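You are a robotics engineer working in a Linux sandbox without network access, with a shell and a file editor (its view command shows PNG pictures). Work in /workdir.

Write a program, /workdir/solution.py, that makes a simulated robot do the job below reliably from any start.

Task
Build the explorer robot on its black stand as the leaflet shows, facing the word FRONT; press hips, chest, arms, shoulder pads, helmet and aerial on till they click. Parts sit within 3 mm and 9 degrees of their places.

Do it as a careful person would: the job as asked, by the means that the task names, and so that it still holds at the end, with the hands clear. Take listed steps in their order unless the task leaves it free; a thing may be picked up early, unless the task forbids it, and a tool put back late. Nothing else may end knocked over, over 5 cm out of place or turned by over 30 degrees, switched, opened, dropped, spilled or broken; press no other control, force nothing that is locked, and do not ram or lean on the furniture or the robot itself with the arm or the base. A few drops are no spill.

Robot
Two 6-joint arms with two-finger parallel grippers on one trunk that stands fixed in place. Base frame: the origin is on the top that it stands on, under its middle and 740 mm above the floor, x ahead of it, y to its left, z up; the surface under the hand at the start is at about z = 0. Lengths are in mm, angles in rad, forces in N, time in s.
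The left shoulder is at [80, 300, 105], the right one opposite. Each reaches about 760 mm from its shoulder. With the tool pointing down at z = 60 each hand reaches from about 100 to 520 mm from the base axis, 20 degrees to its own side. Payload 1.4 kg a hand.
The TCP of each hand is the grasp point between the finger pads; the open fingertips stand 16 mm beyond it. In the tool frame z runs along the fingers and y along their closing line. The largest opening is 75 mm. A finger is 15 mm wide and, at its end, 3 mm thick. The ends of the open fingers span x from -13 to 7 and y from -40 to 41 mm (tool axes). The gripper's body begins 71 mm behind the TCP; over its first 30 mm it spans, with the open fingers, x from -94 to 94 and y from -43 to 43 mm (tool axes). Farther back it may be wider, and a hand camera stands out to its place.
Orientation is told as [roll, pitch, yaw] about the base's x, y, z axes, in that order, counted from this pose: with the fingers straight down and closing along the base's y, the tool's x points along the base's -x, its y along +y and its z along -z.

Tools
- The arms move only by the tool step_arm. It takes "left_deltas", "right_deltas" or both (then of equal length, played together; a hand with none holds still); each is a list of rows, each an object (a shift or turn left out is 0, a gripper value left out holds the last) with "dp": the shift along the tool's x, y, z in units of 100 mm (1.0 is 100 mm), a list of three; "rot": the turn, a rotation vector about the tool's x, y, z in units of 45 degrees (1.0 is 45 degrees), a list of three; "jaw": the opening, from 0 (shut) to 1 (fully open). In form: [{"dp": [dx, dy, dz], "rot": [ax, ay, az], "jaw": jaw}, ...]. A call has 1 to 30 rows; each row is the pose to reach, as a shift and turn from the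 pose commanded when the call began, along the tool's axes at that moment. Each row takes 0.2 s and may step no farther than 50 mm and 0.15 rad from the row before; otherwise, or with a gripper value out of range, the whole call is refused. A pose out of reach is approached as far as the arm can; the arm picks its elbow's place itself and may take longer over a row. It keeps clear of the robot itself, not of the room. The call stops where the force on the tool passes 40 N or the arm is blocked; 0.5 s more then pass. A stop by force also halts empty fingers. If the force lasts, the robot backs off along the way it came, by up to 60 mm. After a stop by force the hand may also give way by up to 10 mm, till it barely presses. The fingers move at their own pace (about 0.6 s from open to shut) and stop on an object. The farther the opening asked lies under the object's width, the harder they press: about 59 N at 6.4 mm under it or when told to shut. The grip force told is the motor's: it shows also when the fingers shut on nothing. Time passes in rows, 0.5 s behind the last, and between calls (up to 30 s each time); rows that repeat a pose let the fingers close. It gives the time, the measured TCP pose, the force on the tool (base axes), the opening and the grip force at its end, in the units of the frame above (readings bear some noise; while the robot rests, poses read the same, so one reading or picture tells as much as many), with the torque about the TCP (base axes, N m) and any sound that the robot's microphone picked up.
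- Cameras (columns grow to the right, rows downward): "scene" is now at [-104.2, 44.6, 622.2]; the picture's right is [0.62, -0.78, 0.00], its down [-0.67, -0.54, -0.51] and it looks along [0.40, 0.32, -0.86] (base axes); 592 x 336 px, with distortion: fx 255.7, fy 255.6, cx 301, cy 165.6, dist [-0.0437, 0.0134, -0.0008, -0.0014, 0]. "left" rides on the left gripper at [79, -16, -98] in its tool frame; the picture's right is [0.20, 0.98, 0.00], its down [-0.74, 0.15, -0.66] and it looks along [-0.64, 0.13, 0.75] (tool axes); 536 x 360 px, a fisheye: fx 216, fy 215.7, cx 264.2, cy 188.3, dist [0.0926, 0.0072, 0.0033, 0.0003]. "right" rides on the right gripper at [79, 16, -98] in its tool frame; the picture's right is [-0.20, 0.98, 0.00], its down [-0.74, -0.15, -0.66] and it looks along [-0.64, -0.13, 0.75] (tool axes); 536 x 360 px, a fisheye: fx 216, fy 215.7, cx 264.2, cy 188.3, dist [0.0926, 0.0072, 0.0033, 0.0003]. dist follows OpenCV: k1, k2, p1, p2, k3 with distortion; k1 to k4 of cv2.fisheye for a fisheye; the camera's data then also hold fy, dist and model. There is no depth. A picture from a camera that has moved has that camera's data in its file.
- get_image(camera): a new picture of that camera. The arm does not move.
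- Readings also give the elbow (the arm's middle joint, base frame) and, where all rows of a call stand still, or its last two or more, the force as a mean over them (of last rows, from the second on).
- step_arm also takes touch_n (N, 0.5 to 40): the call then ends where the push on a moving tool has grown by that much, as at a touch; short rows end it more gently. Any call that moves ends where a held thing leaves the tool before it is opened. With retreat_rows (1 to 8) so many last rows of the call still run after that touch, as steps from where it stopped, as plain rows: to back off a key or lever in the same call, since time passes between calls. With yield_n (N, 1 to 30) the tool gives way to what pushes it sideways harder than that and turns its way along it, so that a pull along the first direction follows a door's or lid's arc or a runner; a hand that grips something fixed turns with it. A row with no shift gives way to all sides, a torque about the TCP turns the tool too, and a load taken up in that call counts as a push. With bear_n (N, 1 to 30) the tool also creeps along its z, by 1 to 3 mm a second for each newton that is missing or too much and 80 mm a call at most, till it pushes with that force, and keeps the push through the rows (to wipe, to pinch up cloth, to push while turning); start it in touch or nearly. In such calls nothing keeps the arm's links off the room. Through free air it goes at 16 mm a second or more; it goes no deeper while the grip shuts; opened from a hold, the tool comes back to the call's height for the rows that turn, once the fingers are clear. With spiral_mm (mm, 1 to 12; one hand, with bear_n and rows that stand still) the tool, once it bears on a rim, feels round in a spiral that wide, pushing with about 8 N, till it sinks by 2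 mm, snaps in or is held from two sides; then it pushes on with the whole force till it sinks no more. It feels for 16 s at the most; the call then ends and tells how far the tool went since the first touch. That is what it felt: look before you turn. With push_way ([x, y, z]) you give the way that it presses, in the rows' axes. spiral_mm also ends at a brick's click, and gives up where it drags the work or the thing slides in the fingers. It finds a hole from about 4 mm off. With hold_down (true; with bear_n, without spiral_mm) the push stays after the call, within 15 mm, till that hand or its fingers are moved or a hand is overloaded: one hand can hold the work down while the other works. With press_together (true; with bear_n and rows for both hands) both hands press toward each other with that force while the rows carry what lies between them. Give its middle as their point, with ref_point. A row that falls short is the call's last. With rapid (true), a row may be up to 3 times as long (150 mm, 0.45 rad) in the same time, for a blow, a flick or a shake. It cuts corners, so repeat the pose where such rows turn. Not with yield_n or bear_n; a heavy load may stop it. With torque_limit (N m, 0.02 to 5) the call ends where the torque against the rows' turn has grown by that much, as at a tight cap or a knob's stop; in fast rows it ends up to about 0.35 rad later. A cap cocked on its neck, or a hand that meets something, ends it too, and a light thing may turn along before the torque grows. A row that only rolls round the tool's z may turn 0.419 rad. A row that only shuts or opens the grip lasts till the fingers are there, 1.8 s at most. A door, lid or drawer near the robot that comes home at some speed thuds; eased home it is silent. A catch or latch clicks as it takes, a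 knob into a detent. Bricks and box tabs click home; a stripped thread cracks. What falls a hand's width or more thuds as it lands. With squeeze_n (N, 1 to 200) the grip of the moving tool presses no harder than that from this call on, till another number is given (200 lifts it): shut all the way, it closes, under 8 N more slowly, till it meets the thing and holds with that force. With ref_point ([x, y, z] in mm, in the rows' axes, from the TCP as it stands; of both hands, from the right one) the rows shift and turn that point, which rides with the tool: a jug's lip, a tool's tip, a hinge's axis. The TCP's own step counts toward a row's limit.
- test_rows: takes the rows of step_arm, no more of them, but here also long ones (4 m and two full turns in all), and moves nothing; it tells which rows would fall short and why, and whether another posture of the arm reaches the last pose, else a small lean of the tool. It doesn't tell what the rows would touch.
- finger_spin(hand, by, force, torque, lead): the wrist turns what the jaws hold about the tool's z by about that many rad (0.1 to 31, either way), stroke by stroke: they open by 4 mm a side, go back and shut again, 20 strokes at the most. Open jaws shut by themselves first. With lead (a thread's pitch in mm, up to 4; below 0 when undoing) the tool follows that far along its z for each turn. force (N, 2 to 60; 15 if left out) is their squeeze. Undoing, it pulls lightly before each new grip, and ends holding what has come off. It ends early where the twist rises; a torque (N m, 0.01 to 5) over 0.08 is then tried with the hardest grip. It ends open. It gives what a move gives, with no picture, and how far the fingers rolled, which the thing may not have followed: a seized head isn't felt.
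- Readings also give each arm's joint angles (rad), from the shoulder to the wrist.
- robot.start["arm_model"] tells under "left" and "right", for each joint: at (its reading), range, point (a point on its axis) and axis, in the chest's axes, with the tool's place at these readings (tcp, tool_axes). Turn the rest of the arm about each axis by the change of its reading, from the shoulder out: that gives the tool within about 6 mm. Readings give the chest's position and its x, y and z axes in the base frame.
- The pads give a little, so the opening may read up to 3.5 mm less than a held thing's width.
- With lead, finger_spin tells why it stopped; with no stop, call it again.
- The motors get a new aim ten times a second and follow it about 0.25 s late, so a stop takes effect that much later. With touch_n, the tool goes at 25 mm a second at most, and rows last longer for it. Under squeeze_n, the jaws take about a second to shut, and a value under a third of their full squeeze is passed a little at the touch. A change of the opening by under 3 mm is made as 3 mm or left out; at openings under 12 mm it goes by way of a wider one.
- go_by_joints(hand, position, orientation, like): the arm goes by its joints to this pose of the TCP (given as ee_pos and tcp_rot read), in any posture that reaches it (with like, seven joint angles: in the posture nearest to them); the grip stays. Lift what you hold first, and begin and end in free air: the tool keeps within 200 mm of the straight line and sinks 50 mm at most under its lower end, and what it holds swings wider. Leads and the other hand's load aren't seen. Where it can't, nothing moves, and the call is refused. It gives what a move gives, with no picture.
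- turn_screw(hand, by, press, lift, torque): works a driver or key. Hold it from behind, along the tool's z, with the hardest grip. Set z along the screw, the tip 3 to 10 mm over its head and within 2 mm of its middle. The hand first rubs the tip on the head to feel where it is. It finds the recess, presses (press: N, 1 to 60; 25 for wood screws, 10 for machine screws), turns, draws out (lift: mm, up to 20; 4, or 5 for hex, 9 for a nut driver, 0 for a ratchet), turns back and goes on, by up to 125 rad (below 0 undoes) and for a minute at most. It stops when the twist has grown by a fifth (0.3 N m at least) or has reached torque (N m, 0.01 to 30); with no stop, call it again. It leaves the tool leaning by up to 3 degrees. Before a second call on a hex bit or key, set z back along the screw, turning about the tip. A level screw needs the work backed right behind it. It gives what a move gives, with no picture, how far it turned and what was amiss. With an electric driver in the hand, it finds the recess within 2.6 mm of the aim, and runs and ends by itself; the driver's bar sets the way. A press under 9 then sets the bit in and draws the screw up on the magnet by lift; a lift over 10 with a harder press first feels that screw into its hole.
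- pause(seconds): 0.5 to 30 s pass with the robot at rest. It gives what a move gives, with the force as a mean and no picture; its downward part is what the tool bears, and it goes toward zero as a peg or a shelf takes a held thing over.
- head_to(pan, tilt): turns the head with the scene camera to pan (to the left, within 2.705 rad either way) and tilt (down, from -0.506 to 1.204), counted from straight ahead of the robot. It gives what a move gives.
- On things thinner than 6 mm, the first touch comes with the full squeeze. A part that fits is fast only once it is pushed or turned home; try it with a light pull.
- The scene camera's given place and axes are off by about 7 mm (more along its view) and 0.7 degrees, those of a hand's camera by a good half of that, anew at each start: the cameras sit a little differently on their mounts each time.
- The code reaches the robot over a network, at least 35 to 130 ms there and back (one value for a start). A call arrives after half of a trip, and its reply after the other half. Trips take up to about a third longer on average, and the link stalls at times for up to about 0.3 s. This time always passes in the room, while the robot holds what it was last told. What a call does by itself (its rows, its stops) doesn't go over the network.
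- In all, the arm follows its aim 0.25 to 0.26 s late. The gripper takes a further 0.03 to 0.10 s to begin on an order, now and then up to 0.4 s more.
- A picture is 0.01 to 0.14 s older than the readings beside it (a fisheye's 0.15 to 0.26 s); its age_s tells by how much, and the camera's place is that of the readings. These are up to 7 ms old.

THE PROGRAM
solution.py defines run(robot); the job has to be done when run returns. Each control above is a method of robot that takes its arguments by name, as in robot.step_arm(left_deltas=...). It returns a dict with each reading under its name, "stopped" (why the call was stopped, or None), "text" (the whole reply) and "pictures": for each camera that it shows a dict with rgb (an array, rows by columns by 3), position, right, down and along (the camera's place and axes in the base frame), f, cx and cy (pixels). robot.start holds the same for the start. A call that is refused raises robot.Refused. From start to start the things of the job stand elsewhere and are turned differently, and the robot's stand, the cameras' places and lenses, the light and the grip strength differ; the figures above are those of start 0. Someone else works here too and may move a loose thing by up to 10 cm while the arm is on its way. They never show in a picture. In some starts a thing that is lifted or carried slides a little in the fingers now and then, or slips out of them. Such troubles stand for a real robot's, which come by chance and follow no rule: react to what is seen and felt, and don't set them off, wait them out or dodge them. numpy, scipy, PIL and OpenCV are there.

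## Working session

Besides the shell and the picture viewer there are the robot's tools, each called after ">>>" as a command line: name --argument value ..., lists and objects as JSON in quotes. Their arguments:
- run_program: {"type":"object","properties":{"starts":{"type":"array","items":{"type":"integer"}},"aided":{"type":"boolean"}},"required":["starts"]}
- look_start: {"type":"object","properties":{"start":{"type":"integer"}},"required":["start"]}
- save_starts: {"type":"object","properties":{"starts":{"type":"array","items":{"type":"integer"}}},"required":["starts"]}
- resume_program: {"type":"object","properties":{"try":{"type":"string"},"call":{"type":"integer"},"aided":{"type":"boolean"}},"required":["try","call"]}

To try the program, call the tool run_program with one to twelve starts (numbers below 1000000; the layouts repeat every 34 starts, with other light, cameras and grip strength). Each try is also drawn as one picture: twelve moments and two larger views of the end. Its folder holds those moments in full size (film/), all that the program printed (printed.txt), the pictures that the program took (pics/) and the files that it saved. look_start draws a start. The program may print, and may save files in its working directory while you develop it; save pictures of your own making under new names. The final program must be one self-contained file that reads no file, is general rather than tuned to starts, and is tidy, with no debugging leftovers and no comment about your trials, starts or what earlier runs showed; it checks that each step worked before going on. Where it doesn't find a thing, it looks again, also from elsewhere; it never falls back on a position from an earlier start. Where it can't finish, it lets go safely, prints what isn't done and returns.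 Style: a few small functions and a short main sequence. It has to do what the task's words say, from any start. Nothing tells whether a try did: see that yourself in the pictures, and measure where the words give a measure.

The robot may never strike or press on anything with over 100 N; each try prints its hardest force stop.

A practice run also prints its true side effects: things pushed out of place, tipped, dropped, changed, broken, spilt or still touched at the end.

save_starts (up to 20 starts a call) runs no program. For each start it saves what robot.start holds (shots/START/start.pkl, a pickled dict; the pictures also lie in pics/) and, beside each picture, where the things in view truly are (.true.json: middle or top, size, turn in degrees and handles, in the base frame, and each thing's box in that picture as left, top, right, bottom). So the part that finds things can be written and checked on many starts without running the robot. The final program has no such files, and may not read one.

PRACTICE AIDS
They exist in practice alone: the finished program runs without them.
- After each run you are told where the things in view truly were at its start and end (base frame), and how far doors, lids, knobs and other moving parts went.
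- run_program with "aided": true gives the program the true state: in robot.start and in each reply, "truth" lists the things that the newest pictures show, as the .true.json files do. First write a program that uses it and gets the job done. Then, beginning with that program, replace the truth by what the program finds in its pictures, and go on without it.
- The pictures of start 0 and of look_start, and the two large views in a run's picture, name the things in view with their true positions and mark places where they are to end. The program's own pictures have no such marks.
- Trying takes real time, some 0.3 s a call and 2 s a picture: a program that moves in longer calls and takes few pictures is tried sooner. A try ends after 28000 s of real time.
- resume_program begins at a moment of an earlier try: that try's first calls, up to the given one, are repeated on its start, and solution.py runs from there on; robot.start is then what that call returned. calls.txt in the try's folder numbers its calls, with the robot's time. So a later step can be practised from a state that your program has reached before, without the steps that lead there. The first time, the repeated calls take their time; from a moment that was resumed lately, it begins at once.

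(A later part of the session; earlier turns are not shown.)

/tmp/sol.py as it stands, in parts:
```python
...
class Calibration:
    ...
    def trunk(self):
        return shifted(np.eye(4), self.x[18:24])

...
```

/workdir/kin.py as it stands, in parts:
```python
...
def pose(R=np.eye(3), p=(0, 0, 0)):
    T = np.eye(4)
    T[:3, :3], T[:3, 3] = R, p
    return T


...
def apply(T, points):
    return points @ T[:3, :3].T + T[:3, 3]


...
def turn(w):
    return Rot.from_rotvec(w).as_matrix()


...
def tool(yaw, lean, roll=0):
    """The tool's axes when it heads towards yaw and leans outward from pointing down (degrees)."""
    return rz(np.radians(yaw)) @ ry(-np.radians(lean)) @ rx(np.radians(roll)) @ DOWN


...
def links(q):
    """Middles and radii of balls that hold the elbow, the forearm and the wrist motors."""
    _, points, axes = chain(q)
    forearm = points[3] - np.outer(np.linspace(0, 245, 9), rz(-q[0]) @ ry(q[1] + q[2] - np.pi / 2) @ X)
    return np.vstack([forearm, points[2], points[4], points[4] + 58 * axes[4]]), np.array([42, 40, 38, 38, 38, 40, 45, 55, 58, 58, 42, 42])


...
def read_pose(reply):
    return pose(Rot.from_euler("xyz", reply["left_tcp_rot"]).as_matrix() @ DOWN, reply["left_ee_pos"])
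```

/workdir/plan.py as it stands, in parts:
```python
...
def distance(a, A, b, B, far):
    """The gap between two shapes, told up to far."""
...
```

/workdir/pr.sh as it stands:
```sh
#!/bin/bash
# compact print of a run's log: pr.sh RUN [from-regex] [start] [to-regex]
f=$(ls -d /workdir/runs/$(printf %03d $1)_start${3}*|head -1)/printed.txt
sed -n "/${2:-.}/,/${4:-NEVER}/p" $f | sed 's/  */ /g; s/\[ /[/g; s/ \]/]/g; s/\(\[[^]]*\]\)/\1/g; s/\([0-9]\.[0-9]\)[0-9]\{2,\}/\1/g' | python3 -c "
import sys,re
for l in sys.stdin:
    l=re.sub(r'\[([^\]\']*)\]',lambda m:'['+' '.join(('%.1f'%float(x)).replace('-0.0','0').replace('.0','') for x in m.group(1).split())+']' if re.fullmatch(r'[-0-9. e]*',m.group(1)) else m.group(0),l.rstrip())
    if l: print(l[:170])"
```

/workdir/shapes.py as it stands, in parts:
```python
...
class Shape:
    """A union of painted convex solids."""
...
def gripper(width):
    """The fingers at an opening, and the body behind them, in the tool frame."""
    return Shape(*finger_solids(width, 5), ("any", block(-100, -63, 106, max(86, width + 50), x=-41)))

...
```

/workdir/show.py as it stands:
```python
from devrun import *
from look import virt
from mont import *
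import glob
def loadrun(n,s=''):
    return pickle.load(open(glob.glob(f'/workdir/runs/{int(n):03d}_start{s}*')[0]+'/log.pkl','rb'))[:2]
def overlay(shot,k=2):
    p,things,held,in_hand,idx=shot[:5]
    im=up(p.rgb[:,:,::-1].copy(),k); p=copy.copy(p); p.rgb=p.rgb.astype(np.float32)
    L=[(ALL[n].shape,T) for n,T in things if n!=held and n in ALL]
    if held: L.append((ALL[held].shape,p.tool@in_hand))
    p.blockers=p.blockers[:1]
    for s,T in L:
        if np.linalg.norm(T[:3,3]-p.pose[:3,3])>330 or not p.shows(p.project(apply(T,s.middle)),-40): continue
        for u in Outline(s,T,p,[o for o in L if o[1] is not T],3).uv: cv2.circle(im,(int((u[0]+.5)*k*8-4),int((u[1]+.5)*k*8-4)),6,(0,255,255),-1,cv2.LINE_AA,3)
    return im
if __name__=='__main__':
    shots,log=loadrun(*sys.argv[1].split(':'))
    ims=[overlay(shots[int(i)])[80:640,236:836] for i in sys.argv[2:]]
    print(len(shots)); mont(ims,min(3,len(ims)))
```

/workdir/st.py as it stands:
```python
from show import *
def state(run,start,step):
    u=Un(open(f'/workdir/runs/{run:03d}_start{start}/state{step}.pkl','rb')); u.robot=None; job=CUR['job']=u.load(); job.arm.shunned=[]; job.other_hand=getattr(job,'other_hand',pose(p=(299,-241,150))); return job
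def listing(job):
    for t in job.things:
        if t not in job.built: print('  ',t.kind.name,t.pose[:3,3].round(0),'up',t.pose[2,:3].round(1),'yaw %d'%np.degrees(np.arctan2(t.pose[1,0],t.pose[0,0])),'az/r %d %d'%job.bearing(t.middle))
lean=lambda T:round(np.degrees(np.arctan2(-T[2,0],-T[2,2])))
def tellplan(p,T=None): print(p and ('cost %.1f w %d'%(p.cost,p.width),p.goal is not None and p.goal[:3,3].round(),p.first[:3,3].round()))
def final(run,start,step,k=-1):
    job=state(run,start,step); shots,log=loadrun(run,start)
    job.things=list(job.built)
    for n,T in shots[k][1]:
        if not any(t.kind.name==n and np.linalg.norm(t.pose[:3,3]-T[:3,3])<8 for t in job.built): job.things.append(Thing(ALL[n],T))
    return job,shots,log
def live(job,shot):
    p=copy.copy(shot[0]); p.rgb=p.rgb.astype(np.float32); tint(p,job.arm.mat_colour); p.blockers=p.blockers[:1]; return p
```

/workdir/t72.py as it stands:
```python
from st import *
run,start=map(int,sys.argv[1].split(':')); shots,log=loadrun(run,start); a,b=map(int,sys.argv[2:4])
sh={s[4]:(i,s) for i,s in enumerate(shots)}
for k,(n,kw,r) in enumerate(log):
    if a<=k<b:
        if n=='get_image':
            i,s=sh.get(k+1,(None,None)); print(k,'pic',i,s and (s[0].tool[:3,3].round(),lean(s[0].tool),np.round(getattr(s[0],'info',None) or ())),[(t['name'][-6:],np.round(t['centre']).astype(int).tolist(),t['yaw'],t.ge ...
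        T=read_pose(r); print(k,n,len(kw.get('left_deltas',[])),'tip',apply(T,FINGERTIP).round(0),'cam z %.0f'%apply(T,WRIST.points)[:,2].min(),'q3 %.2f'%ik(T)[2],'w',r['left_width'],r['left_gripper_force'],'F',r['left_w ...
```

```bash
cd /workdir && cat > t82.py <<'E'
"""least clearance of the hand's bulk at the ends of calls: t82.py RUN:start [limit]"""
from st import *
run,start=map(int,sys.argv[1].split(':')); shots,log=loadrun(run,start); job=state(run,start,6); arm=job.arm; arm.fix=np.eye(4); C=None; prev=None
for k,(n,kw,r) in enumerate(log):
    if n=='go_by_joints': C=pose(Rot.from_euler('xyz',kw['orientation']).as_matrix()@DOWN,kw['position'])
    elif n=='step_arm' and C is not None:
        P=[C@pose(turn(np.array(x.get('rot',(0,0,0)))*np.pi/4),np.array(x.get('dp',(0,0,0)))*100) for x in kw['left_deltas']]; C=P[-1]
        s=[s for s in shots if s[4]<=k]
        if not s: continue
        s=s[-1]; w=round(r['left_width']); res=[]
        for T in [read_pose(r)]+P[:-2:2]*(len(P)>9):
            q=ik(T); U=arm.tool(q); balls,radii=links(q); balls=apply(arm.cal.trunk(),balls)
            if np.isnan(q).any(): continue
            for name,V in s[1]:
                sh=ALL[name].shape
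                if name==s[2] or np.linalg.norm(V[:3,3]-U[:3,3])>450: continue
                res+=[(distance(Shape(*gripper(w).solids[-1:]) if 0 else PALM.setdefault(w,None) or PALM.__setitem__(w,Shape(*gripper(w).solids[-1:])) or PALM[w],U,sh,V,25),'palm',name),(distance(WRIST,U,sh,V,25),'wrist',name),((sh.gap(V,balls)-radii).min(),'link%d'%(sh.gap(V,balls)-radii).argmin(),name)] if (PALM:=globals().setdefault('PALM',{})) is not None else []
        d=min(res)
        if d[0]<float(sys.argv[2]):
            if prev and prev[1:3]==list(d[1:]) and k-prev[4]<6: prev[0]=min(prev[0],d[0]); prev[4]=k
            else:
                if prev: print('%.0f'%prev[0],*prev[1:],end=' | ')
                prev=[*d,k,k]
if prev: print('%.0f'%prev[0],*prev[1:])
E
(python3 t82.py 52:13 14 > /tmp/a.txt &  python3 t82.py 52:14 14; wait; echo; cat /tmp/a.txt)
```

```text
14 wrist waist 186 186 | -3 link4 chest 287 292 | 3 link0 chest 293 297 | 14 palm chest 327 330 | 11 wrist helmet 487 488 | 14 palm backpack 543 543 | 8 palm left arm 547 547 | 9 link11 left arm 549 550 | -1 palm left arm 551 553 | 12 palm shoulder pad 700 700 | 13 link11 aerial 875 875

2 palm right arm 244 251 | 12 link1 chest 252 253 | 6 link0 chest 254 254 | 13 wrist stand 255 255 | 4 palm leaflet 291 294 | 13 wrist left arm 392 392 | 1 link11 left arm 452 458 | 12 palm aerial 461 462
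```

```bash
cd /workdir && ./pr.sh 52 "^9 " 13 "^13 " | grep -v "^ H " | cut -c1-120; python3 t81.py 52:14 9 341 344 8; python3 t72.py 52:14 339 345
```

```text
9 right arm (call 239) wall 394 cpu 71
found 23 missing [] [('helmet', 707.0, 473.0, [0.0, -0.0, 1.0])]
 crept [0.2 0.4 -2]
 pinch helmet 7.73 tilt -0.0 tip z 11.0 31.8 32.3 by 112.0 miss [2.9 0.4 0]
 carried 32.2 15.7 [-0.9 -0.4 0.2]
found 23 missing [] [('helmet', 624.0, 404.0, [0.0, -0.0, 1.0])]
 plan 0.0 w 32 lean 32.0
 seen helmet 0.16 [0.2 0.4 0 0 0 -0.9]
 gripped -0.3 share 0.28 in hand [3 0 -0.8 -0.4 0.6 0.2]
 other rest 0.09 0.09 [0 0 1]
 seen helmet 0.09 [2.1 0.5 0 0 0 -0.2]
 plan -0.1 w 18 lean 36.0
 seen right arm 0.29 [-0.4 0 0 0 0 0.4]
 gripped -0.6 share 0.37 in hand [1.6 0.6 -0.6 0.1 0.2 0.2]
 seen right arm 0.18 [-0.7 0.9 0 0 0 0.3]
found 23 missing [] [('aerial', 790.0, 367.0, [-0.0, -0.0, 1.0])]
 crept [0.3 -0.2 -1.2]
 pinch aerial 6.85 tilt 0.66 tip z 19.53 4.1 3.8 by 126.0 miss [0.7 0.1 0.9]
 carried 3.5 15.5 [-1.4 -1.9 0.9]
found 23 missing [] [('aerial', 679.0, 422.0, [-0.0, -0.0, 1.0])]
 plan 7.4 w 16 lean 44.0
 seen aerial 0.18 [0 1.1 0 0 0 0.1]
 gripped -1.0 share 0.29 in hand [-4.3 0.1 0.3 -0.1 0.1 -0.3]
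 seen aerial 0.22 [1.8 1.7 0 0 0 0.3]
 plan 4.0 w 18 lean 32.0
 other rest 0.16 0.16 [0 0 1]
 seen right arm 0.16 [0.1 -0.1 0 0 0 0.2]
 gripped -0.9 share 0.28 in hand [-1.1 0.9 -0.4 -0.1 -0.1 0.2]
 S 0.29 316.7 [-0.5 -0.1 -0.5] at [0.5 -0.5 19.9] rot [0.2 3.3 -0.1]
 S 0.27 375.2 [-0.1 -0.3 0.1] at [1.4 -2.5 3.8] rot [-0.5 3.2 0.1]
 engaged [-0.9 -0.8 -8.5] [-0.9 -0.9 -12.2] [-0.4 0 2.5]
 S 0.27 403.2 [-0.1 0.2 -0.1] at [-0.6 -0.9 -11.5] rot [-2.7 1.7 0]
 down [-0.3 -0.8 2] [1 0 3.1] rot [-0.1 0.8 0.1]
 mounted 0.26 [0 0 -1.2 -0.2 -0.1 -1.9]
 poke 1.09 -0.77 [0.3 0.7 1.6]
 press 24 [5 4.3 16.7] 3 0
10 left arm (call 345) wall 558 cpu 99
 plan 0.9 w 35 lean 28.0
 seen left arm 0.22 [-0.4 0.1 0 0 0 -0.2]
 gripped -2.0 share 0.32 in hand [-0.9 -0.6 1.2 0.2 -0.2 0.5]
 seen left arm 0.22 [-2.3 1.8 0 0 0 2]
 plan 7.0 w 18 lean 40.0
 other rest 0.06 0.03 [0 0 1]
 seen left arm 0.06 [0 0.9 0 0 0 2.1]
 gripped -0.7 share 0.21 in hand [-1.6 0.8 1.1 -1.1 -0.2 -1.5]
 S 0.3 107.1 [0.1 0 0.5] at [0.9 -1.6 18.8] rot [-0.3 -3.9 -0.3]
 WHOLE 0.35 78.2 [0 0.1 0.2]
 S 0.33 407.0 [0.1 0.1 0.1] at [1.8 -3.3 3.8] rot [-0.7 -4 -0.3]
 engaged [-2.9 -1.5 -1.8] [-3.3 -2.5 -5.4] [-2.6 -0.2 2.7]
 S 0.37 108.3 [0 0 0.6] at [-2.7 -2.2 -5.2] rot [-4.2 -3.2 0.1]
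 down [-1.2 -1.2 1.6] [1.3 0.1 0.7] rot [-0.1 0.3 0.2]
 mounted 0.35 [-0.5 0 1.8 0 -0.1 -2.3]
 poke 2.81 -0.72 [0.5 0.1 1.9]
 press 37 [-9.3 -8.6 27] 4 0
11 shoulder pad (call 391) wall 626 cpu 107
 plan 5.1 w 28 lean 32.0
 seen shoulder pad 0.27 [-0.3 0.3 0 0 0 0.5]
 gripped -1.0 share 0.28 in hand [-0.6 0.4 0.8 -1.6 -0.4 -3]
step 12: stopped in row 12 (left hand): the held thing left the tool; the commanded pose is now the measured one
found 23 missing [] [('shoulder pad', 291.0, 15.0, [0.0, 0.0, 1.0])]
 plan 8.4 w 28 lean 40.0
 seen shoulder pad 0.28 [0 -0.2 0 0 0 0.3]
 gripped -1.0 share 0.21 in hand [0.6 0.1 0.3 -0.6 0 -0.5]
 S 0.3 292.0 [-0.3 0.2 -1.2] at [3.4 1.3 19.9] rot [0.1 -0.5 -0.4]
 S 0.27 304.9 [0.2 -0.2 0] at [2.5 -1.4 3.2] rot [0 -0.5 0]
 engaged [0.3 0.3 -4.3] [0.5 0.1 -8.7] [-1.8 1.2 1.6]
 S 0.29 302.0 [-0.3 0 -0.1] at [0.4 -0.4 -8.8] rot [-2.3 -1.4 0.1]
 down [0.1 -0.9 2] [1.5 -1 1.7] rot [0 0.2 0.1]
 press 24 [6 5 19.9] 5 0
 mounted 0.5 [0.1 0 0.3 0 0 -0.8]
12 shoulder pad (call 451) wall 720 cpu 129
 plan 24.6 w 28 lean -32.0
 seen shoulder pad 0.43 [0.1 -0.2 0 0 0 -0.2]
 gripped -0.8 share 0.45 in hand [1.2 0.1 0.3 -0.2 0.3 0]
 seen shoulder pad 0.42 [2.6 -1 0 0 0 0.3]
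 plan 6.5 w 28 lean 40.0
 seen shoulder pad 0.34 [-0.7 0.7 0 0 0 0.5]
step 13: a pose was out of reach
found 23 missing [] []
 plan 14.5 w 28 lean 40.0
 seen shoulder pad 0.31 [-1 0.2 0 0 0 -0.2]
step 13: a pose was out of reach
found 23 missing [] []
 plan 2.4 w 20 lean 28.0
 seen shoulder pad 0.22 [0.2 0.2 0 0 0 0]
 gripped -1.3 share 0.28 in hand [-1.7 0.3 1.6 0.3 0.1 0.5]
 seen shoulder pad 0.28 [-0.8 1 0 0 0 0.7]
 plan 14.4 w 28 lean 40.0
 seen shoulder pad 0.25 [-0.2 -0.3 0 0 0 -0.4]
 gripped -1.0 share 0.19 in hand [0.6 0.2 1.6 -0.7 0.3 -0.3]
 S 0.28 175.8 [0.1 0 0.3] at [0.9 -1.9 20.7] rot [-0.2 -0.4 0]
 S 0.27 147.9 [0.1 0 0.5] at [1.6 -3.3 5.5] rot [-0.2 -0.4 0.2]
 engaged [-1.7 -0.6 -6.3] [-2 -1.4 -9.2] [-1.6 0.5 0.4]
 S 0.29 106.0 [0 0.1 0.4] at [-1.1 -0.6 -8.7] rot [-3.4 -1 0.3]
 down [-1 -0.1 2.3] [1.5 -1.1 3] rot [-0.2 0.3 0.1]
 press 24 [-4.6 -4.3 18.8] 6 0
 mounted 0.32 [-0.1 0.2 0.7 -0.1 0 -1.3]
13 backpack (call 575) wall 906 cpu 175
    0 [0.29 0.35 1.47 1.46 1.81 0.85] [348. 213. 114.] -18.4 grip chest
    1 [0.29 0.35 1.47 1.46 1.81 0.85] [348. 213. 114.] -18.4 grip chest
341 2 rows; end [0.25 0.2  1.34 1.17 2.15 0.84] err [-0.04 -0.14 -0.13 -0.29  0.34 -0.01] w 10 t 687.4  
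    0 [0.3  0.37 1.48 1.51 1.75 0.85] [330. 207. 110.] -18.3 grip chest
    1 [0.3  0.37 1.48 1.51 1.75 0.85] [330. 207. 110.] -18.3 grip chest
342 2 rows; end [0.25 0.21 1.34 1.17 2.14 0.84] err [-0.04 -0.16 -0.14 -0.34  0.39 -0.01] w 10 t 688.4  
    0 [0.3  0.39 1.5  1.53 1.7  0.85] [317. 200. 104.] -18.4 grip chest
    1 [0.3  0.39 1.5  1.53 1.7  0.85] [317. 200. 104.] -18.4 grip chest
343 2 rows; end [0.25 0.2  1.31 1.18 2.17 0.84] err [-0.05 -0.19 -0.19 -0.35  0.47 -0.01] w 10 t 689.5  stopped in row 2 (left hand): the arm was blocked (hand on s
339 step_arm 2 tip [457. 272. 198.] cam z 219 q3 1.33 w 9.9 0.0 F [2.6, 5.3, 22.9]  
340 step_arm 2 tip [457. 272. 197.] cam z 218 q3 1.34 w 9.9 0.0 F [3.1, 6.5, 25.3]  
341 step_arm 2 tip [457. 270. 197.] cam z 218 q3 1.34 w 9.9 0.1 F [4.9, 8.0, 29.4]  
342 step_arm 2 tip [456. 270. 196.] cam z 218 q3 1.34 w 9.9 0.0 F [4.8, 8.8, 34.7]  
343 step_arm 2 tip [459. 275. 209.] cam z 226 q3 1.31 w 10.1 0.0 F [-0.2, -1.3, 6.6] stopped in row 2 (left hand): the arm wa 
344 go_by_joints 0 tip [460. 276. 210.] cam z 227 q3 1.31 w 10.1 0.0 F [-2.5, 0.8, 3.0]  
```

```bash
cd /workdir && ls && wc -l *.py | tail -40
```

```text
__pycache__
arm.py
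base.py
bench.py
bodypts.pkl
build.py
calib.py
cam.py
colours.pkl
dev.py
devrun.py
devsol.py
dry0.pkl
dry1.pkl
dry2.pkl
dry3.pkl
dry4.pkl
dry5.pkl
dry6.pkl
dry7.pkl
ed.py
exp.py
ffit.py
fit.py
g6.pkl
idx.py
job.py
job_021.py
job_047.py
job_old.py
kin.py
kin0.py
kin_old.py
lg.py
look.py
m_aerial.pkl
m_backpack.pkl
m_boot.pkl
m_chest.pkl
m_finger.pkl
m_flag.pkl
m_helmet.pkl
m_hip.pkl
m_lantern.pkl
m_larm.pkl
m_pad.pkl
m_rack.pkl
m_rarm.pkl
m_shin.pkl
m_stand.pkl
m_tank.pkl
m_thigh.pkl
m_waist.pkl
mfit.py
mods.py
mont.py
off.py
parts.py
pics
plan.py
planner.py
planner_old.py
posed_006_start1.pkl
posed_012_start0.pkl
posed_012_start2.pkl
pr.sh
runs
scene.py
shapes.py
shots
show.py
sm.sh
snd.py
solution.py
st.py
start0
sv0.pkl
sv1.pkl
sv2.pkl
sv3.pkl
sv4.pkl
sv5.pkl
sv6.pkl
sv7.pkl
t1.py
t10.py
t11.py
t12.py
t13.py
t14.py
t15.py
t16.py
t2.py
t20.py
t21.py
t22.py
t23.py
t24.py
t25.py
t26.py
t27.py
t28.py
t29.py
t3.py
t30.py
t31.py
t32.py
t33.py
t34.py
t35.py
t36.py
t37.py
t38.py
t39.py
t4.py
t40.py
t41.py
t42.py
t43.py
t44.py
t45.py
t46.py
t47.py
t48.py
t49.py
t5.py
t50.py
t51.py
t52.py
t53.py
t54.py
t55.py
t56.py
t57.py
t58.py
t59.py
t6.py
t60.py
t61.py
t62.py
t63.py
t64.py
t65.py
t66.py
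t67.py
t68.py
t69.py
t7.py
t70.py
t71.py
t72.py
t73.py
t74.py
t75.py
t76.py
t77.py
t78.py
t79.py
t8.py
t80.py
t81.py
t82.py
t9.py
util.py
v
why.py
zoom.py
zoom2.py
     8 t52.py
    15 t53.py
    10 t54.py
    16 t55.py
     6 t56.py
    13 t57.py
    12 t58.py
    10 t59.py
    26 t6.py
    10 t60.py
     6 t61.py
    21 t62.py
    16 t63.py
    10 t64.py
     5 t65.py
    14 t66.py
    12 t67.py
    11 t68.py
    15 t69.py
     9 t7.py
     7 t70.py
     9 t71.py
     8 t72.py
    11 t73.py
     7 t74.py
     4 t75.py
    10 t76.py
    19 t77.py
    16 t78.py
     9 t79.py
    14 t8.py
    12 t80.py
    17 t81.py
    24 t82.py
    22 t9.py
    15 util.py
    17 why.py
    22 zoom.py
     6 zoom2.py
  4928 total
```

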